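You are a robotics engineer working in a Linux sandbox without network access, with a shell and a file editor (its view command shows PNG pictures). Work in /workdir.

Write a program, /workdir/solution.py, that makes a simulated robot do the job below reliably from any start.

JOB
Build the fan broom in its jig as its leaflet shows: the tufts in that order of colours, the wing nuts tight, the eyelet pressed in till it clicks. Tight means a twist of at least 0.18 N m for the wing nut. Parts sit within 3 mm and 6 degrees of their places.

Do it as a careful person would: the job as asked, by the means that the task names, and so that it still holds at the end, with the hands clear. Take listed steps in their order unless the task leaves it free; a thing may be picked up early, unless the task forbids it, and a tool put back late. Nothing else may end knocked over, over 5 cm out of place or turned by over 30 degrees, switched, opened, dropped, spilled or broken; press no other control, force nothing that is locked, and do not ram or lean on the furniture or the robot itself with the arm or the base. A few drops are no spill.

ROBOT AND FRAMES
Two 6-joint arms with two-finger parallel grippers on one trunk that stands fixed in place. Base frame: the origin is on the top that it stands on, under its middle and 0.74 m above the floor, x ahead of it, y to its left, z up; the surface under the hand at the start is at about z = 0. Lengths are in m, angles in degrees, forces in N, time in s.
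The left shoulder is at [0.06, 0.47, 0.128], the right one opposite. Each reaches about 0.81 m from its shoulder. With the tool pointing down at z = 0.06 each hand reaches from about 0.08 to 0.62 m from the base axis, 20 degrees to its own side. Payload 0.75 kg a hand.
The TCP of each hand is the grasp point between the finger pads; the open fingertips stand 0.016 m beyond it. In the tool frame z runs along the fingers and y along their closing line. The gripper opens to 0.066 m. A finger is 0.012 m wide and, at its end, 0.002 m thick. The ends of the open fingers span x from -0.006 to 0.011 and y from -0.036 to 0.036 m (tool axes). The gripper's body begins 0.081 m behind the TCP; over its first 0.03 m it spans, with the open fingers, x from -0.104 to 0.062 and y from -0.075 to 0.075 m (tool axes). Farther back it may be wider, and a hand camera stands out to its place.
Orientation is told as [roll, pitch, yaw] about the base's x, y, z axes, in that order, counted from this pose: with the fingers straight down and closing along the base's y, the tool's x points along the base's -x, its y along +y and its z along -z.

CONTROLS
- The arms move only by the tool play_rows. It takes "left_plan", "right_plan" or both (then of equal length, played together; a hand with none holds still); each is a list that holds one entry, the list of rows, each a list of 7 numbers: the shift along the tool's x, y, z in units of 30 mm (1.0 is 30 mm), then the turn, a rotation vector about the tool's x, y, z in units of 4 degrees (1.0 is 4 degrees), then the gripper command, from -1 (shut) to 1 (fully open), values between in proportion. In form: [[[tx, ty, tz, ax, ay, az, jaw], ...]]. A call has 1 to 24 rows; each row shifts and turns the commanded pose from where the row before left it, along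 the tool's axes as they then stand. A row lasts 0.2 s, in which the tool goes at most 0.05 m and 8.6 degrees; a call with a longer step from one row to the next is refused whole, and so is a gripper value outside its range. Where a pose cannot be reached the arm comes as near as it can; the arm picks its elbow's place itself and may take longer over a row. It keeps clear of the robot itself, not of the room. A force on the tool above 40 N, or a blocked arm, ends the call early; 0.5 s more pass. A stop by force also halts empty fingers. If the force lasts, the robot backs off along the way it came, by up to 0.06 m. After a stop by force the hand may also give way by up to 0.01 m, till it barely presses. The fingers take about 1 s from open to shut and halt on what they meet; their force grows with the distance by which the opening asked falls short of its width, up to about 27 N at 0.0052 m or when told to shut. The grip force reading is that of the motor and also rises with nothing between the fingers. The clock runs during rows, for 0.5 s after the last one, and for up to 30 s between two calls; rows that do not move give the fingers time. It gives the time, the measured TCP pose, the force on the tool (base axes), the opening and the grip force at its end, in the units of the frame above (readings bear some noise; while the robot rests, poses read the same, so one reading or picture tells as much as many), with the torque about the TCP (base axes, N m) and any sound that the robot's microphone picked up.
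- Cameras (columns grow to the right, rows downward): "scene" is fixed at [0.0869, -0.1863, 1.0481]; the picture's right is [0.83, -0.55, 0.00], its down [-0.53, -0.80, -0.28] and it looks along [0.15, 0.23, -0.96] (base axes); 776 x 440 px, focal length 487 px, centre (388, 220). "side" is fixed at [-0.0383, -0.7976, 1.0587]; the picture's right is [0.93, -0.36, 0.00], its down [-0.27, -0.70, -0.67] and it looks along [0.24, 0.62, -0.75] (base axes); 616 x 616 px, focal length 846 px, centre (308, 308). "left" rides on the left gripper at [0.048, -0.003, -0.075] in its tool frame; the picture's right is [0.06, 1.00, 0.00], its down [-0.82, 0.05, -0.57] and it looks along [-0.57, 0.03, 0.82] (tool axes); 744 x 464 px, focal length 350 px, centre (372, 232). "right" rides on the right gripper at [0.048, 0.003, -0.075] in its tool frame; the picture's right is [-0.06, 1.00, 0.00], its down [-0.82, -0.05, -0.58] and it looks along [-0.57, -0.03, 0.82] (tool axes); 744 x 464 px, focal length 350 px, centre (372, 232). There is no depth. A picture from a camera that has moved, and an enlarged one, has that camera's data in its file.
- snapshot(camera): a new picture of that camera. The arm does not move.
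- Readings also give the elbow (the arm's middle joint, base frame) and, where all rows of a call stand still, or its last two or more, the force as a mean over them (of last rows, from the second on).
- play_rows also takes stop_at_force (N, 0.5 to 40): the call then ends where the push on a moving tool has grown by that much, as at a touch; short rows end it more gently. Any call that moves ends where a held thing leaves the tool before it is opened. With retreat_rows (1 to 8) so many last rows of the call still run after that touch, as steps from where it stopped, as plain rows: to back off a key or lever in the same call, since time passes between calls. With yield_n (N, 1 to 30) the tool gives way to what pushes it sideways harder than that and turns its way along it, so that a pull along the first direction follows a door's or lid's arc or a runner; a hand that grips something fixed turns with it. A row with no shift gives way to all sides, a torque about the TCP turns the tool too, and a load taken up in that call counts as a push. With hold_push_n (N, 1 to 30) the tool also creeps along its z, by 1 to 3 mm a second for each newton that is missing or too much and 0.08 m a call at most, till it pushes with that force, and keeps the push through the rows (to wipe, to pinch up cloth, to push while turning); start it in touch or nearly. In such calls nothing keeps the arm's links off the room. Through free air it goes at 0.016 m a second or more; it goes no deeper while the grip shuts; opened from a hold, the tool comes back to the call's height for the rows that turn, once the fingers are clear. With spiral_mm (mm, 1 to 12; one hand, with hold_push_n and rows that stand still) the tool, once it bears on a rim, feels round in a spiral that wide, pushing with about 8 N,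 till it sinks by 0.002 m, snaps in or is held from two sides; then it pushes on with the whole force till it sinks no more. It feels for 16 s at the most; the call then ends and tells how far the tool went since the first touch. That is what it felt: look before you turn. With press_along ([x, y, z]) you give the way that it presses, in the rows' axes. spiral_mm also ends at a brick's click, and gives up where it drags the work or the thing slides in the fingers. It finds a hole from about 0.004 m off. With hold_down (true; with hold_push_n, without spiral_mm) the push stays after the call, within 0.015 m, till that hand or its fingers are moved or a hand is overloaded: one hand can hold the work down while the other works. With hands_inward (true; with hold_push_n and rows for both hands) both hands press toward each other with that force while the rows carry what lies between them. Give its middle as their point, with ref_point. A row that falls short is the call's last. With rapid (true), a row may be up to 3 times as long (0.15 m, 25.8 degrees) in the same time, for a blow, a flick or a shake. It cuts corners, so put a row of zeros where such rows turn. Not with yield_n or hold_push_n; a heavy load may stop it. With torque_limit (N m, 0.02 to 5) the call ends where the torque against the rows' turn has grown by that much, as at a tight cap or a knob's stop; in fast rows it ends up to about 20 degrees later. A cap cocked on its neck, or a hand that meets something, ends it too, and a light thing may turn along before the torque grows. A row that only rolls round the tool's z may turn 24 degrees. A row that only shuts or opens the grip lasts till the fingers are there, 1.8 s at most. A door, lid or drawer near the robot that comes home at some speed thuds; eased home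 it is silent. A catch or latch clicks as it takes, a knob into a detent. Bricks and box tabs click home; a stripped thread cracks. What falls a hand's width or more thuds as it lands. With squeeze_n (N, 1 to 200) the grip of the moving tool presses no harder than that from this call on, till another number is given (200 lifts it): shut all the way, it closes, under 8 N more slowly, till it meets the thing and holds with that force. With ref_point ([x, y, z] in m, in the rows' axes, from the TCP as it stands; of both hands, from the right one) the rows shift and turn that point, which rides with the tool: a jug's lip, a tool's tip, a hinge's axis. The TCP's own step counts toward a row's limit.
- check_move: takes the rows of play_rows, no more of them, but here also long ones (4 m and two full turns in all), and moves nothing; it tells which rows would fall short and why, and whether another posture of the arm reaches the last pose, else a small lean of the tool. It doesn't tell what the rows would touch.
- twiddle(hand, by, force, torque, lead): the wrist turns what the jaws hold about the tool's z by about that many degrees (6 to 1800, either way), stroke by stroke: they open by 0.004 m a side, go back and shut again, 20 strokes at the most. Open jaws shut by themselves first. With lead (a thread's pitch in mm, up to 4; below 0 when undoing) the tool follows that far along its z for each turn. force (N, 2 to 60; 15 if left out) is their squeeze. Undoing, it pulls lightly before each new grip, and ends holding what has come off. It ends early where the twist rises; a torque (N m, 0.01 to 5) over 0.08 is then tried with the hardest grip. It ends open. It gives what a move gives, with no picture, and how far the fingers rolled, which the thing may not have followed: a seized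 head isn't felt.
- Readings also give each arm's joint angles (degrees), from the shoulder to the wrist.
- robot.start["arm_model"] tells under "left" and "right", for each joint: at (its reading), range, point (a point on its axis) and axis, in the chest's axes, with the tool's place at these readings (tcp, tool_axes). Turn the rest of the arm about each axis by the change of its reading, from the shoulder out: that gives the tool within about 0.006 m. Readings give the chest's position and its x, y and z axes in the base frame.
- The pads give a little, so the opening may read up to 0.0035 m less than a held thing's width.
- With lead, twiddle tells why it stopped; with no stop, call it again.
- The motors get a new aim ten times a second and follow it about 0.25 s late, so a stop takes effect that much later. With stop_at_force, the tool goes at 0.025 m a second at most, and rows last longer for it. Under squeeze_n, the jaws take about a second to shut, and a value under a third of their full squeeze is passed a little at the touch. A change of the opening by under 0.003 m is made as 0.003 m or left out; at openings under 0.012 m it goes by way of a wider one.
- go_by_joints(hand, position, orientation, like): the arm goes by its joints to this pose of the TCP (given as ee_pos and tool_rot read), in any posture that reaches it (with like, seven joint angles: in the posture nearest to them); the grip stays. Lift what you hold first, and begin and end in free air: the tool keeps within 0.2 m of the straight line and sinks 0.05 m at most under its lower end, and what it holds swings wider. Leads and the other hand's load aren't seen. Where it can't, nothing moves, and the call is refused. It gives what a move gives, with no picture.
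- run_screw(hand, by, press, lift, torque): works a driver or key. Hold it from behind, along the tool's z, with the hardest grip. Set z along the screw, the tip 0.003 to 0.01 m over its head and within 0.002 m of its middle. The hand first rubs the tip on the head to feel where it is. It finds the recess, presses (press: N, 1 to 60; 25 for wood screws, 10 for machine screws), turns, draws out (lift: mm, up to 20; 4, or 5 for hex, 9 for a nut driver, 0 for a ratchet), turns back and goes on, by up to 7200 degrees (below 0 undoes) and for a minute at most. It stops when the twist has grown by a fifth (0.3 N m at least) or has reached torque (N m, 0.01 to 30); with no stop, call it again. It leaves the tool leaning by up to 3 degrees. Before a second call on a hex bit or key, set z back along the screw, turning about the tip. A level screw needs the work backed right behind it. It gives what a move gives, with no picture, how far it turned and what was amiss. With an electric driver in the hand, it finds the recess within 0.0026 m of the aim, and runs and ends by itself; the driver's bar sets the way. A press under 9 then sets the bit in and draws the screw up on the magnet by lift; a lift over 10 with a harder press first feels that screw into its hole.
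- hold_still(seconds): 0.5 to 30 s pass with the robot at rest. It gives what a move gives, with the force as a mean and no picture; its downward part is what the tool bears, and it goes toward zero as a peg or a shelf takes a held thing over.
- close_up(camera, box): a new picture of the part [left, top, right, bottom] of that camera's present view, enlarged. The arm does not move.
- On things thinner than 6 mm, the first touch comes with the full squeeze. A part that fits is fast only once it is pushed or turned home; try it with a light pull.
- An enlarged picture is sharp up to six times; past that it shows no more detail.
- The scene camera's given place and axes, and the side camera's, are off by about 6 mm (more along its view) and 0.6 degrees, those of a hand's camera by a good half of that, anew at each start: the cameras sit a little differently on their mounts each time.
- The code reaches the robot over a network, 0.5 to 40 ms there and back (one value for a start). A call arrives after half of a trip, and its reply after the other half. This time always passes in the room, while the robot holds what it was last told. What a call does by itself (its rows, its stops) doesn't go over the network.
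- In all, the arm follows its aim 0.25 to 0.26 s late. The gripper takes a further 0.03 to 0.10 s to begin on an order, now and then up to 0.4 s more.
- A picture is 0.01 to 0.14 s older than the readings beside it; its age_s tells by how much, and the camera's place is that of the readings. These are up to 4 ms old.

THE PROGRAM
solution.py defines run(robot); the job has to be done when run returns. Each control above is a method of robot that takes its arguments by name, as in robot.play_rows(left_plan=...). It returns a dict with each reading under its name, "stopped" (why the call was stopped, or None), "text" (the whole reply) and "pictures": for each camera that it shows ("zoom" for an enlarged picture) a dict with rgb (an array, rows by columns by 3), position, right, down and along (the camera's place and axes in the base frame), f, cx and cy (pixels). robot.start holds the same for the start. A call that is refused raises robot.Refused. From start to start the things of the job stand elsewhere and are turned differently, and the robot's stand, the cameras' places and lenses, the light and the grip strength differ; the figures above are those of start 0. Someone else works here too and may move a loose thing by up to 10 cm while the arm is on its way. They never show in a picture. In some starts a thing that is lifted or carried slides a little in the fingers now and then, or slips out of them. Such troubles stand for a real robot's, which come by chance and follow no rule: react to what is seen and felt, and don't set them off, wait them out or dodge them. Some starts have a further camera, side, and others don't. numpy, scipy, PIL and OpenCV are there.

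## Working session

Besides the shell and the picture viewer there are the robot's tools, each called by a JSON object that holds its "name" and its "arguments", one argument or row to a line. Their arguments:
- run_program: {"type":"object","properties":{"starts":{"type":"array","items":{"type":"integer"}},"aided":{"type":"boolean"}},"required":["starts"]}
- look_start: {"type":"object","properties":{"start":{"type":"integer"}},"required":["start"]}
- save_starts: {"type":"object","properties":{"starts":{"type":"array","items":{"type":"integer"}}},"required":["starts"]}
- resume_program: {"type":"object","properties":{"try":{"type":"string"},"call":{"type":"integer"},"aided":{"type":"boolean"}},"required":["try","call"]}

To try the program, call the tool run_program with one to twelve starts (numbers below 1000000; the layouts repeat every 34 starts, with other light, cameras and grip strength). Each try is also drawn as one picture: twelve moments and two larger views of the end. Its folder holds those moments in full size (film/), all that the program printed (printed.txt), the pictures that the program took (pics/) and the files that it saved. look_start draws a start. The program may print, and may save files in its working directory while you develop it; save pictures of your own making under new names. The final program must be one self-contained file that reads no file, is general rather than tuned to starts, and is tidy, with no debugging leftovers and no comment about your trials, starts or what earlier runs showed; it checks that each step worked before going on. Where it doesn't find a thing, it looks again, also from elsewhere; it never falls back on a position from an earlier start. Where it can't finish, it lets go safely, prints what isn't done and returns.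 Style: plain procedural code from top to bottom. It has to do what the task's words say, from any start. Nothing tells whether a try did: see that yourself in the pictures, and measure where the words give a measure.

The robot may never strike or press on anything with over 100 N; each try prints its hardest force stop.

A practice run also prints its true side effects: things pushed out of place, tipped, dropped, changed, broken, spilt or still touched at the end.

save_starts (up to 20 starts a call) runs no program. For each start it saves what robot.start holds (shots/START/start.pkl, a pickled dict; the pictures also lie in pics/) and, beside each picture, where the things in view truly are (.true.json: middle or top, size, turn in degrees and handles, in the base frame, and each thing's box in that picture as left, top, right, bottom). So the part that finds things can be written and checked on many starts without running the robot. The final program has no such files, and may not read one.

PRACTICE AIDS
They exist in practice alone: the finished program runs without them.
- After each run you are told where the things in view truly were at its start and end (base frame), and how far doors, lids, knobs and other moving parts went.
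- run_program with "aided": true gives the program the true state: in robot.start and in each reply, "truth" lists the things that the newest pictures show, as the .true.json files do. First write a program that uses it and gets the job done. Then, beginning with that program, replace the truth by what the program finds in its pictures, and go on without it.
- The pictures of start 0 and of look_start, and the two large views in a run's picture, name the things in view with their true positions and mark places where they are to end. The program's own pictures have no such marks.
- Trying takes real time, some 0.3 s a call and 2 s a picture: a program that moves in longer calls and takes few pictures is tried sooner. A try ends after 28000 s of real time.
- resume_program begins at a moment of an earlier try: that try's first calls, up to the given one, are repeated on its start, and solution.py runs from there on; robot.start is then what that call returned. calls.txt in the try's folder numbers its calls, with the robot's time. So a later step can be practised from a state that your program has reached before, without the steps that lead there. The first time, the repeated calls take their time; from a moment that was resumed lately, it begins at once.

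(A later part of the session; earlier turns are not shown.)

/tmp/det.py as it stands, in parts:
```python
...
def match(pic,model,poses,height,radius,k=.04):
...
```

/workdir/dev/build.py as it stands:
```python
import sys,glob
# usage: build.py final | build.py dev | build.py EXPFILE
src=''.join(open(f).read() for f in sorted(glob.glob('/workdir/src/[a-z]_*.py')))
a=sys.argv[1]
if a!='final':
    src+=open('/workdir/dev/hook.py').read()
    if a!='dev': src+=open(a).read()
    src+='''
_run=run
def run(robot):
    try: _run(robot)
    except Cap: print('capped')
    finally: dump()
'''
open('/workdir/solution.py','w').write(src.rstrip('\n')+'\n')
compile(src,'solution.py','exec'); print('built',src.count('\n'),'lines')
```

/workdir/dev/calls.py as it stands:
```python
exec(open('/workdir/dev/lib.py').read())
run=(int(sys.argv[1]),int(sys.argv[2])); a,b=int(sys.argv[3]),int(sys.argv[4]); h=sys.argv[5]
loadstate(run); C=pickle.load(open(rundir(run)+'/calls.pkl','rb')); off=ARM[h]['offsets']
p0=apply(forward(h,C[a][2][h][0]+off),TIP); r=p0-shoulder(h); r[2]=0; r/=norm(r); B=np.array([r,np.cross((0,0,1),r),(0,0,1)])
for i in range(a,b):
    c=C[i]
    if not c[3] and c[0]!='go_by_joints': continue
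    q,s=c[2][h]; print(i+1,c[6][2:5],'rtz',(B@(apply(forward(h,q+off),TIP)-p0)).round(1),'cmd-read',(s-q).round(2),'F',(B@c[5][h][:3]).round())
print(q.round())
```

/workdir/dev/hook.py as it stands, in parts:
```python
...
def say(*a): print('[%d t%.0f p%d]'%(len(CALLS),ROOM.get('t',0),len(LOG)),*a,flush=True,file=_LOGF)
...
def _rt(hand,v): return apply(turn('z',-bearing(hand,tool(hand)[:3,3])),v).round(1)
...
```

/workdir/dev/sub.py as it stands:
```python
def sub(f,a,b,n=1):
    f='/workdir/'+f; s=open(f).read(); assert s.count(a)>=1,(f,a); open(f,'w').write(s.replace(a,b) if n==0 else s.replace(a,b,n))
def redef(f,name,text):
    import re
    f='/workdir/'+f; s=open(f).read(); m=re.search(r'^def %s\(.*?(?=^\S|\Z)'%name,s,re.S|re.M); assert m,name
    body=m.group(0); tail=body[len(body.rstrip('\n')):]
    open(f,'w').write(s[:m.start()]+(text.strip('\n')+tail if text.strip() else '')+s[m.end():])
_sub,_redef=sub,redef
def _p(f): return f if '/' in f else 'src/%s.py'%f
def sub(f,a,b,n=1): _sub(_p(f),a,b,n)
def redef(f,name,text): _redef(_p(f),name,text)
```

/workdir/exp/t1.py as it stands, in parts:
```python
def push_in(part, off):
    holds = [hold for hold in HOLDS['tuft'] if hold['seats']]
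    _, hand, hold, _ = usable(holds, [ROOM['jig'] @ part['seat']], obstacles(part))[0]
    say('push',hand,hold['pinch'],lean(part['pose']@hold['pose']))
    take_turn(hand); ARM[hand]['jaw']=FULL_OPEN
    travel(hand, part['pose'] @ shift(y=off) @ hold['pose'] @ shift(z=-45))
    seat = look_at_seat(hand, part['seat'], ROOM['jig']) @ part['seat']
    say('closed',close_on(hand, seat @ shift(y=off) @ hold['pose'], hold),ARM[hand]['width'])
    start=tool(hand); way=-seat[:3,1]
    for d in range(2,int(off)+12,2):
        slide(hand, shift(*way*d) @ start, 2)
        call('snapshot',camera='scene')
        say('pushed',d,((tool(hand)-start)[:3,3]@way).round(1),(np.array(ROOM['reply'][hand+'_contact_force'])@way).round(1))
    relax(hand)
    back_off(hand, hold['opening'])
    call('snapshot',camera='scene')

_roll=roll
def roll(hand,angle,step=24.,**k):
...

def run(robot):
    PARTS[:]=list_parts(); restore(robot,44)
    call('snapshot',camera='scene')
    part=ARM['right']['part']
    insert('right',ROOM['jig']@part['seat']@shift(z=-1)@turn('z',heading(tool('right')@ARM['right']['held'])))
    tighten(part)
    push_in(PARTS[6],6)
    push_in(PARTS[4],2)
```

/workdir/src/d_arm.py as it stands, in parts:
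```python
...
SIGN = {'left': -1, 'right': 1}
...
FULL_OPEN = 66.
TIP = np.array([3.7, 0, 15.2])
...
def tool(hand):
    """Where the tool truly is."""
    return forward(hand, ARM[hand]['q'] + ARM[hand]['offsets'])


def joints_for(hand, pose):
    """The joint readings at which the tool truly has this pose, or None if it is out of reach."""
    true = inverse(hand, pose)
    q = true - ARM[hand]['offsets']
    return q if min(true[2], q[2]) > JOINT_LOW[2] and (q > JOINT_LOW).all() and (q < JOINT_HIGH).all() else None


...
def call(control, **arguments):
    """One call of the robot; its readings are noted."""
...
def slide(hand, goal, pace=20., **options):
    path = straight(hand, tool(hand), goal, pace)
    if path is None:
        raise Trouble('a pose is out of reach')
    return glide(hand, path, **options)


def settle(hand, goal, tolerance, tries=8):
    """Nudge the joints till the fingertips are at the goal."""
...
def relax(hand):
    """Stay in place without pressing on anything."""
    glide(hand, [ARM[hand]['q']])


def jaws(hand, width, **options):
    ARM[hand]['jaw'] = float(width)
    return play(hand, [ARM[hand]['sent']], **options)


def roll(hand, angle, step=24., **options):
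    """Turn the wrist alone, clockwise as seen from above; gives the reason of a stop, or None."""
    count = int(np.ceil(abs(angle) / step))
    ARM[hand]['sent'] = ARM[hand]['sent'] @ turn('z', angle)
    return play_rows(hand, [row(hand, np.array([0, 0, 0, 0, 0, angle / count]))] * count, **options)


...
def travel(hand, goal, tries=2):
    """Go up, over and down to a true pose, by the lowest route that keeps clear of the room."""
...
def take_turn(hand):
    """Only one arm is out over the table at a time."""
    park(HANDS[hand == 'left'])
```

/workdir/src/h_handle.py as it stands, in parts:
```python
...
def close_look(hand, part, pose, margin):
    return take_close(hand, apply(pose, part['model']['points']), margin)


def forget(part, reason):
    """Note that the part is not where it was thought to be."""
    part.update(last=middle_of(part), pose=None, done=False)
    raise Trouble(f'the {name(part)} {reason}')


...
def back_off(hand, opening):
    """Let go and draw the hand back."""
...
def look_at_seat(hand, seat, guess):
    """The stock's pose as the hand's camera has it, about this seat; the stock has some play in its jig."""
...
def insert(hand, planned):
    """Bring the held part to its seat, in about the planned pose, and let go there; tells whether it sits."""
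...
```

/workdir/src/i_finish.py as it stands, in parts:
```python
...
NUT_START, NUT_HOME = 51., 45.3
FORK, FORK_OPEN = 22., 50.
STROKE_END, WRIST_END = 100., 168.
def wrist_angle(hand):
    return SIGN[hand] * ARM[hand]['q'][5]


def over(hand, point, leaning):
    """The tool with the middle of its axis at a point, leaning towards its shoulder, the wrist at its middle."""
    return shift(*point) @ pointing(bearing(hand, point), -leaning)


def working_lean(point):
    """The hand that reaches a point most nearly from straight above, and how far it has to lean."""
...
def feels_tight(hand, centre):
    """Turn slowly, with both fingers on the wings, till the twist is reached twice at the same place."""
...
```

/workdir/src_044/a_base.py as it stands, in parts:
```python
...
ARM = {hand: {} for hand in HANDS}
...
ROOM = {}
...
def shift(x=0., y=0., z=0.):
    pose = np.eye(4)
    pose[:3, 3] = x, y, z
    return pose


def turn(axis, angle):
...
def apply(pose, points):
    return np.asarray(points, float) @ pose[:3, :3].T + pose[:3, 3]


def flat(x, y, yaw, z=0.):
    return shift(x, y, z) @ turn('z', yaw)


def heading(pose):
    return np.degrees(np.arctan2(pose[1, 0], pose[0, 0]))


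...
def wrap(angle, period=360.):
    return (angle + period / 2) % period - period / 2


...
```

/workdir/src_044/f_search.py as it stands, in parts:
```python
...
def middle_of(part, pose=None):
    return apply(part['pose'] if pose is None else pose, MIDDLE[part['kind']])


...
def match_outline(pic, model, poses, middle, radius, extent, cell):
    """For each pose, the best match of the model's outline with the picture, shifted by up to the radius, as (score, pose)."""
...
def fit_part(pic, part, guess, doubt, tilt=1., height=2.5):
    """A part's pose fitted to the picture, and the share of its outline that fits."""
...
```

```bash
cd /workdir/dev; python3 calls.py 45 21 920 1030 right | cut -c1-200
```

```text
921 ['glide', 'slide', 'tighten'] rtz [0. 0. 0.] cmd-read [-0.19 -0.48 -0.73  0.05  0.12  0.02] F [-17.   0.  -3.]
922 ['glide', 'slide', 'go'] rtz [  3.4  -0.9 -29.1] cmd-read [-0.   -0.65  0.3   0.   -0.35 -0.2 ] F [2. 1. 4.]
923 ['glide', 'settle', 'go'] rtz [  1.9  -1.  -31.9] cmd-read [ 0.16 -1.97 -0.36  0.02 -0.05  0.05] F [20.  2.  1.]
924 ['glide', 'settle', 'go'] rtz [  2.4  -0.3 -28.4] cmd-read [ 0.16 -2.27 -0.24 -0.07 -0.38  0.4 ] F [-0.  0. -5.]
925 ['jaws', 'tighten', 'run'] rtz [  2.8  -1.  -27.9] cmd-read [ 0.16 -1.79 -1.06  0.13  0.45  0.35] F [12.  0. -2.]
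926 ['roll', 'tighten', 'run'] rtz [  6.4   2.4 -25.7] cmd-read [ 0.2  -1.72 -0.81  0.07 -0.03  0.77] F [-3.  0. -1.]
928 ['roll', 'tighten', 'run'] rtz [  6.2   2.7 -24. ] cmd-read [ 0.18 -1.67 -0.57  0.03 -0.03 -0.19] F [-3. -0. -4.]
929 ['jaws', 'tighten', 'run'] rtz [  6.8   3.  -22.4] cmd-read [ 0.17 -1.82  0.    0.01 -0.46  0.11] F [ 3. -0. -2.]
930 ['roll', 'tighten', 'run'] rtz [  7.7  -3.7 -24.3] cmd-read [ 0.14 -1.68 -0.64 -0.09  0.12 -0.13] F [12.  1. -1.]
931 ['jaws', 'tighten', 'run'] rtz [  7.5  -3.6 -24.1] cmd-read [ 0.14 -1.6  -0.75 -0.1   0.15 -0.03] F [ 4.  1. -2.]
932 ['roll', 'tighten', 'run'] rtz [  7.8   1.4 -25.5] cmd-read [ 0.31 -1.65 -0.92  0.05  0.42  0.29] F [ 2.  0. -4.]
934 ['roll', 'tighten', 'run'] rtz [  7.3   3.2 -21.8] cmd-read [ 0.12 -1.73 -0.06  0.08 -0.27 -0.41] F [11.  0.  1.]
935 ['jaws', 'tighten', 'run'] rtz [  7.2   3.3 -21.7] cmd-read [ 0.12 -1.69 -0.11  0.06 -0.25 -0.11] F [10. -0.  2.]
936 ['roll', 'tighten', 'run'] rtz [  8.6  -3.9 -21.9] cmd-read [ 0.14 -1.67 -0.22 -0.03 -0.09 -0.39] F [15.  1.  1.]
937 ['jaws', 'tighten', 'run'] rtz [  8.6  -4.  -21.8] cmd-read [ 0.13 -1.63 -0.27  0.03 -0.05 -0.  ] F [10. -0.  0.]
938 ['roll', 'tighten', 'run'] rtz [  7.6   3.2 -21.4] cmd-read [ 0.07 -1.55 -0.34  0.21 -0.29  0.69] F [6. 1. 1.]
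940 ['roll', 'tighten', 'run'] rtz [  6.9   3.3 -21.4] cmd-read [ 0.11 -1.58 -0.26  0.08 -0.22 -0.3 ] F [ 4.  1. -1.]
941 ['jaws', 'tighten', 'run'] rtz [  7.1   3.4 -21.3] cmd-read [ 0.12 -1.41 -0.56  0.01  0.13  0.02] F [15.  1.  1.]
942 ['roll', 'tighten', 'run'] rtz [  8.4  -3.7 -23. ] cmd-read [ 0.1  -1.47 -0.8   0.02  0.42 -0.01] F [11.  0.  1.]
943 ['jaws', 'tighten', 'run'] rtz [  8.4  -3.7 -22.7] cmd-read [ 0.1  -1.47 -0.75  0.02  0.37 -0.01] F [ 7. -0. -2.]
944 ['roll', 'tighten', 'run'] rtz [  7.    2.3 -21.6] cmd-read [ 0.25 -1.44 -0.58 -0.03 -0.22  0.97] F [-3. -1. -2.]
946 ['roll', 'tighten', 'run'] rtz [  5.8   3.  -21.4] cmd-read [ 0.18 -1.35 -0.68 -0.04 -0.13  0.06] F [-2. -0. -2.]
947 ['jaws', 'tighten', 'run'] rtz [  6.1   3.2 -21.2] cmd-read [ 0.16 -1.46 -0.43 -0.04 -0.27  0.05] F [-6. -1. -3.]
948 ['roll', 'tighten', 'run'] rtz [  8.7  -4.3 -19.3] cmd-read [ 0.21 -1.41 -0.21 -0.09 -0.15 -0.09] F [ 8. -0.  1.]
949 ['jaws', 'tighten', 'run'] rtz [  8.9  -4.3 -19.2] cmd-read [ 0.22 -1.34 -0.32 -0.12 -0.    0.03] F [ 1. -0. -1.]
950 ['roll', 'tighten', 'run'] rtz [  8.5   0.1 -18.8] cmd-read [ 0.35 -1.34 -0.25  0.29 -0.19  0.61] F [ 4. -0. -1.]
952 ['roll', 'tighten', 'run'] rtz [  7.1   2.9 -18.8] cmd-read [ 0.17 -1.25 -0.39  0.03 -0.12 -0.3 ] F [ 1. -0. -0.]
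953 ['jaws', 'tighten', 'run'] rtz [  6.2   3.4 -23.3] cmd-read [ 0.12 -1.28 -1.18  0.02  0.52  0.12] F [ 5. -1. -2.]
954 ['roll', 'tighten', 'run'] rtz [  7.9  -3.9 -19.3] cmd-read [ 0.11 -1.26 -0.49  0.05 -0.12 -0.36] F [-4. -0. -2.]
955 ['jaws', 'tighten', 'run'] rtz [  8.7  -3.8 -21. ] cmd-read [ 0.08 -1.27 -0.81  0.09  0.44 -0.1 ] F [13. -1.  2.]
956 ['roll', 'tighten', 'run'] rtz [  8.2   0.2 -19.7] cmd-read [ 0.42 -1.31 -0.47  0.06 -0.06  0.66] F [ 1. -0.  0.]
958 ['roll', 'tighten', 'run'] rtz [  6.7   3.2 -19.1] cmd-read [ 0.18 -1.26 -0.43 -0.08 -0.18 -0.1 ] F [-10.   0.  -4.]
959 ['jaws', 'tighten', 'run'] rtz [  7.2   3.5 -20.4] cmd-read [ 0.17 -1.2  -0.8  -0.13  0.33 -0.02] F [14.  1.  1.]
960 ['roll', 'tighten', 'run'] rtz [  8.2  -4.5 -19.1] cmd-read [ 0.14 -1.21 -0.56  0.11  0.02 -0.25] F [-5. -0. -1.]
961 ['jaws', 'tighten', 'run'] rtz [  8.3  -4.4 -19. ] cmd-read [ 0.16 -1.19 -0.57  0.07  0.04  0.16] F [-6. -0. -1.]
962 ['roll', 'tighten', 'run'] rtz [  8.4  -0.2 -18.9] cmd-read [ 0.41 -1.28 -0.38  0.19 -0.11  0.71] F [ 9. -2.  3.]
964 ['roll', 'tighten', 'run'] rtz [  7.8   2.4 -17.6] cmd-read [ 0.18 -1.21 -0.26  0.12 -0.09 -0.44] F [ 7. -0.  1.]
965 ['jaws', 'tighten', 'run'] rtz [  8.    2.8 -18.1] cmd-read [ 0.17 -1.15 -0.47  0.04  0.18  0.15] F [7. 0. 2.]
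966 ['roll', 'tighten', 'run'] rtz [  9.4  -3.4 -16.8] cmd-read [ 0.03 -1.23 -0.09  0.11 -0.14 -0.48] F [ 1. -0.  1.]
967 ['jaws', 'tighten', 'run'] rtz [  9.6  -3.2 -18.4] cmd-read [-0.   -1.27 -0.34  0.17  0.17 -0.13] F [9. 1. 2.]
968 ['roll', 'tighten', 'run'] rtz [  8.3  -0.1 -19.4] cmd-read [ 0.41 -1.26 -0.52  0.16  0.02  0.71] F [-9. -0. -3.]
970 ['roll', 'tighten', 'run'] rtz [  6.7   3.4 -19.4] cmd-read [ 0.08 -1.13 -0.74  0.14  0.12 -0.56] F [-3.  0. -2.]
971 ['jaws', 'tighten', 'run'] rtz [  6.5   3.4 -19.2] cmd-read [ 0.09 -1.17 -0.61  0.11 -0.05 -0.15] F [-10.   0.  -3.]
972 ['roll', 'tighten', 'run'] rtz [  9.   -3.9 -19.2] cmd-read [ 0.09 -1.23 -0.55  0.1   0.22 -0.53] F [10. -0.  2.]
973 ['jaws', 'tighten', 'run'] rtz [  9.   -3.9 -19.2] cmd-read [ 0.07 -1.19 -0.62  0.16  0.29 -0.16] F [ 5.  0. -0.]
974 ['roll', 'tighten', 'run'] rtz [  8.    0.4 -18.6] cmd-read [ 0.39 -1.23 -0.4   0.08 -0.21  0.37] F [-13.  -1.  -4.]
976 ['roll', 'tighten', 'run'] rtz [  7.6   3.3 -17.2] cmd-read [ 0.11 -1.25 -0.1   0.09 -0.29 -0.33] F [10.  1.  2.]
977 ['jaws', 'tighten', 'run'] rtz [  7.5   3.7 -18. ] cmd-read [ 0.08 -1.09 -0.55  0.04  0.11  0.04] F [ 7. -0.  0.]
978 ['roll', 'tighten', 'run'] rtz [  8.4  -3.7 -19.3] cmd-read [ 0.07 -1.18 -0.66  0.11  0.19 -0.49] F [-7. -0. -2.]
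979 ['jaws', 'tighten', 'run'] rtz [  8.   -3.5 -18.7] cmd-read [ 0.06 -1.09 -0.69  0.07  0.06  0.1 ] F [-10.  -0.  -3.]
980 ['roll', 'tighten', 'run'] rtz [  8.1  -0.4 -15.6] cmd-read [ 0.41 -0.9  -0.47  0.24 -0.21  0.46] F [ 5. -0.  6.]
982 ['roll', 'tighten', 'run'] rtz [  7.6  -0.4 -15.6] cmd-read [ 0.44 -0.87 -0.52  0.18  0.05 -0.44] F [11. -1.  5.]
983 ['jaws', 'tighten', 'run'] rtz [  7.3   2.5 -17.6] cmd-read [ 0.16 -0.77 -1.08  0.16  0.52 -0.24] F [10.  1.  2.]
984 ['roll', 'tighten', 'run'] rtz [  8.6  -4.  -14. ] cmd-read [ 0.1  -0.81 -0.35  0.1  -0.21 -0.66] F [-6. -0. -1.]
985 ['jaws', 'tighten', 'run'] rtz [  9.1  -4.  -17. ] cmd-read [ 0.12 -0.77 -1.    0.03  0.62 -0.26] F [11.  0.  2.]
986 ['roll', 'tighten', 'run'] rtz [  8.7  -1.8 -14.2] cmd-read [ 0.61 -0.82 -0.37  0.08 -0.16  0.1 ] F [ 2. -1.  2.]
988 ['roll', 'tighten', 'run'] rtz [  9.8   2.3 -14.4] cmd-read [ 0.25 -0.87 -0.33 -0.03  0.43 -0.66] F [12.  0.  6.]
989 ['jaws', 'tighten', 'run'] rtz [  7.5   2.9 -14.2] cmd-read [ 0.17 -0.83 -0.33  0.04 -0.19 -0.35] F [-12.  -1.  -2.]
990 ['roll', 'tighten', 'run'] rtz [  8.9  -4.  -15. ] cmd-read [ 0.15 -0.92 -0.33 -0.03 -0.12 -0.67] F [-8. -1. -2.]
991 ['jaws', 'tighten', 'run'] rtz [  9.1  -4.2 -17.2] cmd-read [ 0.16 -0.87 -0.84  0.01  0.47 -0.28] F [11. -0.  2.]
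992 ['roll', 'tighten', 'run'] rtz [  8.2   2.5 -17.6] cmd-read [ 0.21 -0.93 -0.79  0.03  0.19  0.26] F [ 8. -0.  2.]
994 ['roll', 'tighten', 'run'] rtz [  7.1   3.2 -17.6] cmd-read [ 0.17 -0.87 -0.89 -0.04  0.3  -0.4 ] F [-5. -1. -1.]
995 ['jaws', 'tighten', 'run'] rtz [  6.9   3.3 -17.6] cmd-read [ 0.16 -0.81 -1.   -0.07  0.36 -0.1 ] F [-11.   0.  -2.]
996 ['roll', 'tighten', 'run'] rtz [  9.3  -3.3 -13. ] cmd-read [ 0.06 -0.9   0.    0.04 -0.36 -0.58] F [-2. -1.  1.]
997 ['jaws', 'tighten', 'run'] rtz [  9.4  -2.9 -13.1] cmd-read [ 0.06 -0.9  -0.   -0.1  -0.35 -0.17] F [-4. -1.  1.]
998 ['roll', 'tighten', 'run'] rtz [  8.2   3.1 -16.6] cmd-read [ 0.13 -0.68 -1.09  0.07  0.42  0.29] F [-7.  0. -2.]
1000 ['roll', 'tighten', 'run'] rtz [  7.    3.5 -14.8] cmd-read [ 0.14 -0.7  -0.68 -0.05  0.01 -0.4 ] F [-3. -0.  1.]
1001 ['jaws', 'tighten', 'run'] rtz [  6.8   3.8 -14.8] cmd-read [ 0.12 -0.75 -0.59 -0.08 -0.11  0.08] F [-12.  -1.  -2.]
1002 ['roll', 'tighten', 'run'] rtz [  8.7  -4.2 -13.1] cmd-read [ 0.14 -0.8  -0.19  0.06 -0.36 -0.49] F [-17.  -0.  -2.]
1003 ['jaws', 'tighten', 'run'] rtz [  8.4  -4.1 -18. ] cmd-read [ 0.11 -0.74 -1.24  0.11  0.66 -0.06] F [11. -1.  1.]
1004 ['roll', 'tighten', 'run'] rtz [  7.5   2.3 -16.7] cmd-read [ 0.17 -0.86 -0.76  0.2  -0.05  0.54] F [-8. -1. -0.]
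1006 ['roll', 'tighten', 'run'] rtz [  6.7   2.6 -16.8] cmd-read [ 0.14 -0.72 -1.03  0.19  0.31 -0.52] F [ 2. -1.  1.]
1007 ['jaws', 'tighten', 'run'] rtz [  7.1   2.8 -17.3] cmd-read [ 0.14 -0.71 -1.14  0.13  0.53 -0.12] F [ 1.  0. -0.]
1008 ['roll', 'tighten', 'run'] rtz [  9.4  -3.8 -12.9] cmd-read [ 0.11 -0.91  0.05  0.02 -0.39 -0.2 ] F [-11.  -0.  -1.]
1009 ['jaws', 'tighten', 'run'] rtz [  9.4  -3.5 -13. ] cmd-read [ 0.1  -0.9   0.01 -0.02 -0.34  0.19] F [-5. -1.  0.]
1010 ['roll', 'tighten', 'run'] rtz [  8.3   2.1 -15.6] cmd-read [ 0.2  -0.96 -0.36  0.15 -0.24  0.43] F [-13.  -1.  -2.]
1012 ['roll', 'tighten', 'run'] rtz [  8.    3.1 -14.1] cmd-read [ 0.1  -0.85 -0.28  0.17 -0.12 -0.39] F [-13.   0.  -2.]
1013 ['jaws', 'tighten', 'run'] rtz [  8.    3.6 -14.2] cmd-read [ 0.1  -0.86 -0.28  0.02 -0.11  0.03] F [-9. -0. -1.]
1014 ['roll', 'tighten', 'run'] rtz [  9.   -3.5 -15.3] cmd-read [ 0.09 -0.98 -0.28 -0.   -0.13 -0.5 ] F [-12.  -0.  -2.]
1015 ['jaws', 'tighten', 'run'] rtz [  9.7  -3.5 -15.7] cmd-read [ 0.09 -0.94 -0.45  0.02  0.23 -0.1 ] F [9. 1. 2.]
1016 ['roll', 'tighten', 'run'] rtz [  8.2   3.1 -18.2] cmd-read [ 0.15 -0.95 -0.88  0.03  0.29  0.38] F [-10.  -1.  -3.]
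1018 ['roll', 'tighten', 'run'] rtz [  6.9   3.6 -19.2] cmd-read [ 0.1  -0.95 -1.05  0.    0.43 -0.49] F [12.  0.  2.]
1019 ['jaws', 'tighten', 'run'] rtz [  6.8   3.6 -19.1] cmd-read [ 0.12 -0.93 -1.07 -0.05  0.44  0.03] F [-5. -0. -3.]
1020 ['roll', 'tighten', 'run'] rtz [  9.2  -3.  -15.2] cmd-read [ 0.01 -1.02 -0.19  0.06 -0.15 -0.45] F [ 7. -0.  1.]
1021 ['jaws', 'tighten', 'run'] rtz [  9.1  -2.9 -17.4] cmd-read [-0.01 -0.94 -0.76  0.12  0.38  0.  ] F [ 0. -0. -0.]
1022 ['roll', 'tighten', 'run'] rtz [  9.3   3.9 -15.4] cmd-read [ 0.08 -0.88 -0.49 -0.    0.13  0.32] F [ 4. -0.  1.]
1024 ['roll', 'tighten', 'run'] rtz [  7.7   3.8 -15.5] cmd-read [ 0.08 -0.92 -0.41  0.05 -0.02 -0.2 ] F [5. 1. 1.]
1025 ['jaws', 'tighten', 'run'] rtz [  7.    4.1 -15.6] cmd-read [ 0.08 -0.92 -0.4  -0.04 -0.23  0.01] F [-12.  -1.  -2.]
1026 ['roll', 'tighten', 'run'] rtz [ 10.2  -3.7 -14.1] cmd-read [ 0.08 -0.92 -0.19  0.09  0.07 -0.19] F [-1. -1.  2.]
1027 ['jaws', 'tighten', 'run'] rtz [  9.9  -3.1 -14.3] cmd-read [ 0.05 -0.96 -0.14  0.   -0.05 -0.11] F [2. 1. 1.]
1028 ['roll', 'tighten', 'run'] rtz [  8.8   1.1 -17.8] cmd-read [ 0.35 -1.01 -0.7   0.03  0.27  0.57] F [ 3. -1.  2.]
1030 ['roll', 'tighten', 'run'] rtz [  7.5   3.3 -17.7] cmd-read [ 0.12 -1.   -0.68  0.07  0.23 -0.38] F [5. 1. 1.]
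[46. 46. 46. -2. 82. 80.]
```

```bash
cd /workdir; cat > /tmp/e2.py <<'EOF'
import sys; sys.path.insert(0,'/workdir/dev')
from sub import sub, redef
redef('i_finish','look_at_nut','''
def look_at_nut(hand, part, stud):
    """The nut's pose on its stud as the hand's camera has it, and its height over the jig; None if it is not seen there."""
    jig = look_at_seat(hand, stud, ROOM['jig'])
    pic, place = close_look(hand, part, jig @ stud @ shift(z=NUT_HOME + 3), 12), jig @ stud @ shift(z=NUT_HOME + 3)
    matches = match_outline(pic, part['model'], [place @ turn('z', yaw) for yaw in range(0, 180, 10)], middle_of(part, place), 6, 28, .5)
    guess = max(matches, key=lambda match: match[0], default=(0, place))[1]
    guesses = [guess] + [place @ flat(0, 0, heading(inv(place) @ guess) + yaw, z) for z in (-3, 3) for yaw in range(0, 180, 20)]
    pose, share = max((fit_part(pic, part, guess, 1.5) for guess in guesses), key=lambda fit: fit[1])
    if share < .4:
        forget(part, 'was not seen on its stud')
    part['pose'] = ROOM['jig'] @ inv(jig) @ pose
    return pose, (inv(jig) @ pose)[2, 3]


def rolled(hand, pose, angle):
    """The pose with the wrist turned to this angle."""
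    return pose @ turn('z', angle - SIGN[hand] * joints_for(hand, pose)[5])


def centre_fork(hand, centre, beside=0.):
    """Bring the wrist's axis onto the nut's, or so far beside it, and leave the arm at rest there."""
    settle(hand, rolled(hand, centre, wrist_angle(hand)) @ shift(beside), .9, 4)
    relax(hand)
''')
sub('i_finish',"""        settle(hand, centre @ turn('z', wrist_angle(hand) - SIGN[hand] * joints_for(hand, centre)[5]) @ shift(-2.5), .8, 3)
""","""        centre_fork(hand, centre, -2.5)
""")
redef('i_finish','tighten','''
def tighten(part):
    """Spin a nut down with the fingers as a fork beside its wings, and make it tight; tells whether it is."""
    stud = shift(*part['seat'][:2, 3])
    hand, leaning = working_lean(apply(ROOM['jig'] @ stud, (0, 0, 53)))
    height = 60 + leaning / 10
    take_turn(hand)
    ARM[hand]['jaw'] = FULL_OPEN
    travel(hand, over(hand, apply(ROOM['jig'] @ stud, (0, 0, height)), leaning) @ shift(z=7 - TIP[2] - 30))
    pose, foot = look_at_nut(hand, part, stud)
    centre = over(hand, apply(pose, (0, 0, height - foot)), leaning) @ shift(z=7 - TIP[2])
    along = rolled(hand, centre, wrap(heading(inv(rolled(hand, centre, 0)) @ pose) + 80, 180) - 80)
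    ARM[hand]['jaw'] = FORK_OPEN
    slide(hand, along @ shift(z=-30))
    slide(hand, along, 6)
    stop = None
    for stroke in range(20):
        centre_fork(hand, centre)
        jaws(hand, FORK)
        if ARM[hand]['width'] < FORK + 3:
            gentle = stroke > 2 * (foot - NUT_HOME) - 4
            stop = roll(hand, STROKE_END - wrist_angle(hand), 9 if gentle else 20, torque_limit=.1)
        if stop:
            break
        jaws(hand, FORK_OPEN)
    tight = 'torque' in (stop or '') and feels_tight(hand, centre)
    roll(hand, -20)
    back_off(hand, FORK_OPEN)
    return look_at_nut(hand, part, stud)[1] < NUT_HOME + 1.8 and tight
''')
EOF
echo
```

```text
(no output)
```

```bash
cd /workdir; python3 - <<'EOF'
s=open('/tmp/e2.py').read()
a=s.index("    along = rolled(hand, centre, wrap("); b=s.index("    tight = 'torque'")
s=s[:a]+'''    along = rolled(hand, centre, wrap(heading(inv(rolled(hand, centre, 0)) @ pose) + 10, 180) - 10)
    ARM[hand]['jaw'] = FORK_OPEN
    slide(hand, along @ shift(z=-30))
    slide(hand, along, 6)
    for _ in range(18):
        centre_fork(hand, centre)
        jaws(hand, FORK)
        stop = 'askew' if ARM[hand]['width'] > FORK + 3 else roll(hand, STROKE_END - wrist_angle(hand), 9, torque_limit=.1)
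        if stop:
            break
        roll(hand, -20)
        jaws(hand, FORK_OPEN)
        roll(hand, -180)
'''+s[b:]
s=s.replace("; None if it is not seen there.",".")
open('/tmp/e2.py','w').write(s)
EOF
python3 /tmp/e2.py; python3 - <<'EOF'
s=open('/workdir/exp/t1.py').read()
s=s.replace("        call('snapshot',camera='scene')\n        say('pushed'","        say('pushed'")
a=s.index('_roll=roll'); b=s.index('def run(')
s=s[:a]+'''_cf=centre_fork
def centre_fork(hand,centre,beside=0.):
    m=lambda:_rt(hand,apply(tool(hand),(0,0,15))-apply(centre,(0,0,15))); a=m(); n=len(CALLS); _cf(hand,centre,beside); say('centre',a,m(),len(CALLS)-n)
'''+s[b:]
open('/workdir/exp/t1.py','w').write(s)
EOF
python3 dev/build.py exp/t1.py
```

```text
built 2168 lines
```

{"name": "resume_program", "arguments": {
  "try": "044_start21",
  "call": 880,
  "aided": true
}}

```text
start 21: the program ran to its end; ended at 925 s after 204 calls; force stops 1, the hardest at 40 N; side effects: none; picture: runs/046_start21/film.png
truly, at the start (base frame, m): green bound tuft middle [0.387, 0.137, 0.007], turned 178.0 degrees; red bound tuft middle [0.474, 0.281, 0.007], turned -90.0 degrees; yellow bound tuft middle [0.17, 0.279, 0.007], turned -69.0 degrees; blue bound tuft middle [0.153, 0.017, 0.007], turned -75.0 degrees; yellow bound tuft middle [0.562, 0.259, 0.007], turned -85.0 degrees; red bound tuft middle [0.296, 0.259, 0.007], turned -87.0 degrees; green bound tuft middle [0.382, 0.298, 0.007], turned -86.0 degrees; clamp bar middle [0.302, -0.417, 0.005], turned 128.0 degrees; washer middle [0.51, -0.205, 0.013], turned -90.0 degrees; washer middle [0.51, -0.26, 0.013], turned -90.0 degrees; washer middle [0.51, -0.315, 0.013], turned -90.0 degrees; wing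 nut middle [0.468, -0.325, 0.007], turned 72.0 degrees; wing nut middle [0.544, -0.109, 0.007], turned 10.0 degrees; wing nut middle [0.229, -0.268, 0.007], turned -35.0 degrees; hanging eyelet middle [0.241, -0.117, 0.011], turned 97.0 degrees; broom stock middle [0.385, -0.125, 0.033], turned -90.0 degrees
truly, at the end (base frame, m): green bound tuft middle [0.489, 0.006, 0.027], turned -124.0 degrees; red bound tuft middle [0.459, 0.023, 0.027], turned -114.0 degrees; yellow bound tuft middle [0.425, 0.033, 0.027], turned -104.0 degrees; blue bound tuft middle [0.387, 0.037, 0.027], turned -91.0 degrees; yellow bound tuft middle [0.351, 0.035, 0.027], turned -80.0 degrees; red bound tuft middle [0.315, 0.024, 0.027], turned -68.0 degrees; green bound tuft middle [0.282, 0.006, 0.027], turned -56.0 degrees; clamp bar middle [0.386, -0.054, 0.038], turned -90.0 degrees; washer middle [0.468, -0.064, 0.044], turned 52.0 degrees; washer middle [0.386, -0.057, 0.044], turned -137.0 degrees; washer middle [0.304, -0.064, 0.044], turned -52.0 degrees; wing nut middle [0.468, -0.065, 0.055], turned 159.0 degrees; wing nut middle [0.544, -0.109, 0.007], turned 10.0 degrees; wing nut middle [0.229, -0.268, 0.007], turned -35.0 degrees; hanging eyelet middle [0.241, -0.117, 0.011], turned 97.0 degrees; broom stock middle [0.386, -0.125, 0.033], turned -90.0 degrees
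```

```bash
cd /workdir; grep -v "sink\|held" runs/046_start21/log.txt | cut -c1-200
```

```text
[883 t637 p0] restored from /workdir/runs/044_start21/moments.pkl
[888 t640 p2] look_at_seat ['0.96', '0.96', '0.96'] [ 0.2 -1.5  1.4] [ 0.8  0.4  0.2 -0.5  0.7 -0.4]
[889 t640 p3] find_mark [0. 0.]
[892 t644 p3] lower [-0.4 -0.7  0.8] [-0.   0.7  0.1]
[901 t649 p4] lower [ 0.4 -0.1  1.2] [-0.1  0.2 -0.2]
[902 t649 p5] try_seat True (-0.2, 0)
[906 t653 p6] look_at_seat ['0.90', '0.90', '0.91'] [ 0.4  0.7 -0.5] [ 0.5 -0.   0.1 -0.6  0.6 -0.4]
[907 t653 p7]   fit find_in_seat nut 0.88 184 [-0.5 -0.5  1.1  0.  -0.1  0.1]
[907 t653 p7] check_seat True [-0.6 -0.   1.1 -0.1 -0.1  0.1] [([468, -64, 61], -135.0, 0, [0.051, 0.071])]
[910 t656 p8] look_at_seat ['0.91', '0.90', '0.92'] [ 0.5 -0.5  0.7] [ 0.4 -0.3  0.1 -0.5  0.6 -0.5]
[911 t656 p9] look_at_nut foot 52.4 yaw 45 [([468, -64, 61], -135.0, 0, [0.051, 0.071])]
[914 t660 p9] centre [ 0.8 -0.2 -0.4] [ 0.9 -0.2 -0.9] 1
[915 t664 p9] WATCH [('broom', [1, 0], -90.0)] ['play_rows', 'roll', 'tighten']
[916 t664 p9] roll 100 {'torque_limit': 0.1} at 99.4 w 22.3 [6.9, 5.6, 2.4]
[923 t671 p9] centre [ 1.  -0.8 -1.7] [-0.1  0.2 -0.4] 4
[924 t679 p9] WATCH [('broom', [0, 0], -90.0)] ['play_rows', 'roll', 'tighten']
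[925 t679 p9] roll 200 {'torque_limit': 0.1} at 99.5 w 22.3 [-7.5, -8.8, -0.5]
[929 t684 p9] centre [-0.1 -0.2 -0.7] [ 0.1 -0.1 -1.4] 1
[930 t690 p9] WATCH [(3, [1, 1], 'r1.4'), ('broom', [1, 0], -90.0)] ['play_rows', 'roll', 'tighten']
[931 t690 p9] roll 200 {'torque_limit': 0.1} at 99.9 w 22.3 [5.8, 4.5, 1.5]
[938 t697 p9] centre [ 0.3 -1.3 -0.5] [ 0.9 -0.4 -0.8] 4
[939 t706 p9] WATCH [(2, [1, 1], 'r1.3')] ['play_rows', 'roll', 'tighten']
[940 t706 p9] roll 199 {'torque_limit': 0.1} at 99.4 w 22.4 [-1.8, -2.2, -0.4]
[948 t714 p9] centre [ 1.1 -1.1 -0. ] [-0.8  0.2 -1.3] 5
[950 t720 p9] roll 200 {'torque_limit': 0.1} at 99.2 w 22.2 [3.7, 3.9, 2.4]
[957 t727 p9] centre [-1.8 -0.5 -2.8] [ 0.3 -0.   0.4] 4
[959 t736 p9] roll 200 {'torque_limit': 0.1} at 99.5 w 22.3 [-10.2, -11.0, -0.9]
[966 t742 p9] centre [ 1.6 -0.5  1.7] [ 1.5 -0.   0.6] 4
[967 t750 p9] WATCH [(1, [1, 1], 'r1.2'), ('clamp', [2, 1], -90.0)] ['play_rows', 'roll', 'tighten']
[968 t750 p9] roll 200 {'torque_limit': 0.1} at 99.3 w 22.3 [3.5, 2.0, 0.8]
[972 t755 p9] centre [ 0.  -0.7  0.4] [ 0.9 -0.6  0.3] 1
[973 t764 p9] WATCH [('clamp', [1, 1], -90.0), ('broom', [0, 0], -90.0)] ['play_rows', 'roll', 'tighten']
[974 t764 p9] roll 200 {'torque_limit': 0.1} at 99.1 w 22.3 [-3.1, -4.7, -0.1]
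[981 t770 p9] centre [ 0.2 -1.1  0.4] [0.4 0.3 0.8] 4
[982 t779 p9] WATCH [(0, [1, 1], 'r1.0'), ('broom', [1, 1], -90.0)] ['play_rows', 'roll', 'tighten']
[983 t779 p9] roll 200 {'torque_limit': 0.1} at 99.5 w 22.4 [2.9, 2.3, 2.6]
[991 t787 p9] centre [ 1.2 -0.3  1.8] [ 0.8 -0.4  1.8] 5
[992 t794 p9] WATCH [('clamp', [1, 2], -90.0)] ['play_rows', 'roll', 'tighten']
[993 t794 p9] roll 199 {'torque_limit': 0.1} at 99.4 w 22.3 [6.6, 6.0, 3.2]
[999 t800 p9] centre [ 1.5 -1.2  3.2] [ 0.3  0.5 -0.3] 3
[1000 t808 p9] WATCH [('clamp', [2, 1], -90.0), ('broom', [0, 0], -90.0)] ['play_rows', 'roll', 'tighten']
[1001 t808 p9] roll 201 {'torque_limit': 0.1} at 99.8 w 22.2 [-8.1, -9.6, 0.1]
[1005 t813 p9] centre [ 0.3 -0.4 -1.1] [ 0.3 -0.4 -1.1] 1
[1006 t822 p9] WATCH [('broom', [1, 0], -90.0)] ['play_rows', 'roll', 'tighten']
[1007 t822 p9] roll 200 {'torque_limit': 0.1} at 99.5 w 22.3 [-4.3, -5.5, -0.2]
[1013 t828 p9] centre [ 0.7 -2.  -1.2] [0.1 0.3 0.8] 3
[1014 t839 p9] WATCH [(3, [1, 3], 'r3.0'), (2, [2, 2], 'r2.6'), (1, [2, 2], 'r2.4'), (-1, [0, 2], 'r2.0'), (-2, [0, 2], 'r1.8'), (-3, [1, 1], 'r0.2'), ('clamp', [2, 3], -90.0), ('broom', [0, 2], -91.0
[1015 t839 p9] STOP stopped in row 21 (right hand): the torque grew by the amount asked; the commanded pose is now the measured on ['play_rows', 'roll', 'tighten']
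[1016 t839 p9] roll 200 {'torque_limit': 0.1} at 70.3 w 22.0 [2.3, 4.0, 0.4]
[1019 t842 p9] centre [ 0.2 -1.4  1.2] [ 1.6 -2.5  0.1] 2
[1019 t847 p9] WATCH [(0, [3, 1], 'r1.0')] ['play_rows', 'roll', 'feels_tight']
[1020 t847 p9] STOP stopped in row 14 (right hand): the torque grew by the amount asked; the commanded pose is now the measured on ['play_rows', 'roll', 'feels_tight']
[1021 t848 p9] roll 72 {'torque_limit': 0.27} at 94.0 w 22.3 [2.4, 2.8, 1.3]
[1026 t852 p9] centre [ 1.7 -2.7  0.6] [ 0.2 -3.1 -0.8] 4
[1026 t854 p9] WATCH [('broom', [0, 1], -91.0)] ['play_rows', 'roll', 'feels_tight']
[1027 t854 p9] STOP stopped in row 10 (right hand): the torque grew by the amount asked; the commanded pose is now the measured on ['play_rows', 'roll', 'feels_tight']
[1028 t855 p9] roll 72 {'torque_limit': 0.27} at 103.6 w 21.8 [2.4, 2.2, 0.0]
[1032 t858 p9] centre [ 0.9 -2.2  0.6] [-0.1 -2.8 -0.8] 3
[1033 t861 p9] STOP stopped in row 9 (right hand): the torque grew by the amount asked; the commanded pose is now the measured one ['play_rows', 'roll', 'feels_tight']
[1034 t861 p9] roll 72 {'torque_limit': 0.27} at 109.1 w 22.4 [2.7, 4.2, 1.7]
[1034 t861 p9] feels_tight True
[1039 t866 p10] look_at_seat ['0.80', '0.80', '0.78'] [1.2 0.3 1. ] [-0.1 -1.3  0.6 -0.3  0.8 -0.3]
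[1040 t866 p11] look_at_nut foot 45.9 yaw 158 [([469, -64, 55], 158.0, 0, [0.045, 0.065])]
[1040 t866 p11] tighten True cpu 4.3
[1040 t866 p11] push right [ 3.7  0.  11.7] 9.632465830196656
[1043 t872 p12] look_at_seat ['0.91', '0.91', '0.91'] [1.6 0.5 1.2] [-0.2 -1.8  0.5 -0.1  0.9 -0.5]
[1049 t880 p12] WATCH [('clamp', [2, 3], -91.0), ('broom', [0, 2], -91.0)] ['play_rows', 'play', 'jaws']
[1050 t880 p12] closed True 13.0
[1050 t881 p12] WATCH [('clamp', [2, 2], -91.0), ('broom', [0, 1], -91.0)] ['play_rows', 'play', 'glide']
[1051 t881 p12] pushed 2 0.4 -23.2
[1051 t882 p12] WATCH [(3, [0, 2], 'r1.6'), (2, [1, 1], 'r1.3'), (1, [1, 0], 'r0.2'), (0, [1, -1], 'r-1.0'), ('clamp', [1, 1], -90.0), ('broom', [0, 0], -90.0)] ['play_rows', 'play', 'glide']
[1052 t882 p12] pushed 4 2.0 -19.4
[1052 t883 p12] WATCH [(2, [-1, 1], 'r0.5'), ('clamp', [0, 1], -90.0), ('broom', [-1, 0], -90.0)] ['play_rows', 'play', 'glide']
[1053 t883 p12] pushed 6 2.1 -29.3
[1054 t884 p12] pushed 8 2.4 -32.3
[1055 t886 p12] pushed 10 5.1 -31.8
[1055 t887 p12] WATCH [('clamp', [0, 0], -90.0)] ['play_rows', 'play', 'glide']
[1056 t887 p12] pushed 12 5.8 -37.5
[1056 t888 p12] WATCH [(3, [0, 1], 'r0.8', 'tilt1'), (1, [0, 0], 'r0.0'), (0, [0, -1], 'r-1.0'), ('broom', [-1, -1], -90.0)] ['play_rows', 'play', 'glide']
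[1057 t888 p12] pushed 14 6.3 -38.9
[1057 t890 p12] WATCH [(3, [0, 1], 'r0.8', 'tilt1'), (2, [-1, 1], 'r0.5', 'tilt1'), (-1, [0, 1], 'r1.0', 'tilt1'), (-2, [0, 1], 'r0.9', 'tilt1'), ('clamp', [0, 0], -90.0, 'tilt1')] ['play_rows', 'play
[1058 t890 p12] STOP stopped in row 5 (right hand): the force on the tool passed its limit at 40 N (the readings are from after the ['play_rows', 'play', 'glide']
[1059 t891 p12] pushed 16 6.2 -1.3
[1060 t892 p12] WATCH [(3, [0, 2], 'r1.6'), (2, [-1, 1], 'r0.5'), ('clamp', [1, 1], -90.0), ('broom', [0, 0], -90.0)] ['play_rows', 'play', 'jaws']
[1061 t894 p12] WATCH [('clamp', [0, 0], -90.0), ('broom', [-1, 0], -90.0)] ['play_rows', 'play', 'glide']
[1064 t895 p12] push left [ 3.7  0.  11.7] 21.128926974616792
[1069 t905 p13] look_at_seat ['0.78', '0.78', '0.79'] [-0.2  0.   0.8] [ 0.1 -0.2  0.2  0.   0.7 -0.3]
[1075 t913 p13] WATCH [(3, [-1, 3], 'r1.8'), (2, [-2, 2], 'r1.0'), (1, [-1, 1], 'r0.8'), (0, [-1, 0], 'r0.0'), (-1, [-1, 1], 'r1.2'), (-2, [-1, 1], 'r1.3'), (-3, [-1, 0], 'r0.6'), ('clamp', [0, 1], -8
[1076 t913 p13] closed True 13.4
[1077 t914 p13] pushed 2 0.0 -7.9
[1078 t915 p13] pushed 4 0.3 -9.1
[1078 t916 p13] WATCH [('clamp', [1, 1], -89.0)] ['play_rows', 'play', 'glide']
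[1079 t916 p13] pushed 6 0.6 -6.4
[1079 t917 p13] WATCH [(3, [0, 2], 'r1.6'), (2, [-1, 1], 'r0.5', 'tilt1'), (1, [0, 0], 'r0.0'), (0, [1, -1], 'r-1.0'), (-1, [1, 1], 'r0.8'), (-2, [1, 1], 'r0.5'), (-3, [1, 1], 'r0.2'), ('clamp', [1, 0
[1080 t917 p13] pushed 8 0.5 -10.7
[1080 t919 p13] WATCH [('clamp', [2, 0], -90.0)] ['play_rows', 'play', 'glide']
[1081 t919 p13] pushed 10 0.6 -9.5
[1082 t920 p13] pushed 12 0.9 -4.3
[1087 t925 p13] real 740 s, in calls 732 s
```

```bash
cd /workdir; ls start0 start0/pics shots/0 shots/0/pics 2>/dev/null; cat shots/0/pics/*scene*.true.json | head -c 2500
```

```text
shots/0:
pics
start.pkl

shots/0/pics:
000_left.json
000_left.png
000_left.true.json
000_right.json
000_right.png
000_right.true.json
000_scene.json
000_scene.png
000_scene.true.json
000_side.json
000_side.png
000_side.true.json

start0:
pics

start0/pics:
000_left.json
000_left.png
000_right.json
000_right.png
000_scene.json
000_scene.png
000_side.json
000_side.png
{"time_s": 0.0, "things": [{"name": "green bound tuft", "centre": [0.311, 0.245, 0.007], "size": [0.167, 0.036, 0.014], "yaw": 174.0, "tilt": 0, "foot_top_z": [0.0, 0.014], "box": [326, 120, 395, 158]}, {"name": "red bound tuft", "centre": [0.452, 0.36, 0.007], "size": [0.167, 0.036, 0.014], "yaw": -94.0, "tilt": 0, "foot_top_z": [0.0, 0.014], "box": [362, 45, 403, 103]}, {"name": "yellow bound tuft", "centre": [0.131, 0.218, 0.007], "size": [0.167, 0.036, 0.014], "yaw": 93.0, "tilt": 0, "foot_top_z": [0.0, 0.014], "box": [276, 160, 326, 223]}, {"name": "blue bound tuft", "centre": [0.389, 0.374, 0.007], "size": [0.167, 0.036, 0.014], "yaw": -90.0, "tilt": 0, "foot_top_z": [0.0, 0.014], "box": [334, 58, 380, 111]}, {"name": "yellow bound tuft", "centre": [0.545, 0.387, 0.007], "size": [0.167, 0.036, 0.014], "yaw":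 -101.0, "tilt": 0, "foot_top_z": [0.0, 0.014], "box": [390, 24, 425, 77]}, {"name": "red bound tuft", "centre": [0.277, 0.397, 0.007], "size": [0.167, 0.036, 0.014], "yaw": -91.0, "tilt": 0, "foot_top_z": [0.0, 0.014], "box": [289, 69, 333, 127]}, {"name": "green bound tuft", "centre": [0.335, 0.374, 0.007], "size": [0.167, 0.036, 0.014], "yaw": -90.0, "tilt": 0, "foot_top_z": [0.0, 0.014], "box": [315, 64, 360, 122]}, {"name": "clamp bar", "centre": [0.251, -0.31, 0.005], "size": [0.086, 0.209, 0.009], "yaw": -88.0, "tilt": 0, "foot_top_z": [0.0, 0.009], "box": [443, 335, 524, 400]}, {"name": "washer", "centre": [0.46, -0.105, 0.013], "size": [0.022, 0.022, 0.002], "yaw": -90.0, "tilt": 0, "foot_top_z": [0.012, 0.015]}, {"name": "washer", "centre": [0.46, -0.16, 0.013], "size": [0.022, 0.022, 0.002], "yaw": -90.0, "tilt": 0, "foot_top_z": [0.012, 0.015], "box": [513, 244, 523, 254]}, {"name": "washer", "centre": [0.459, -0.205, 0.013], "size": [0.022, 0.022, 0.002], "yaw": -94.0, "tilt": 0, "foot_top_z": [0.012, 0.015], "box": [525, 261, 536, 271]}, {"name": "wing nut", "centre": [0.135, 0.074, 0.007], "size": [0.036, 0.014, 0.02], "yaw": 103.0, "tilt": 90, "foot_top_z": [0.0, 0.014], "box": [328, 233, 342, 247]}, {"name": "wing nut", "centre": [0.411, -0.309, 0.007], "size": [0.036, 0.014, 0.02], "yaw": -142.0, "tilt": 90, "foot_top_z": [0.0, 0.014], "box": [535, 311, 548, 328]}, {"name": "wing nut", "centre": [0.189, -0.013, 0.007], "size": [0.036, 0.014, 0.02], "yaw": 151.0, "tilt": 90, "foot_top_z": [0.0, 0.014], "box": [368, 256, 385, 266]}, {"name": "hanging eyelet", "centre": [0.316, -0.199, 0.011], "size": [0.023, 0.023, 0.021], "yaw": 1
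```

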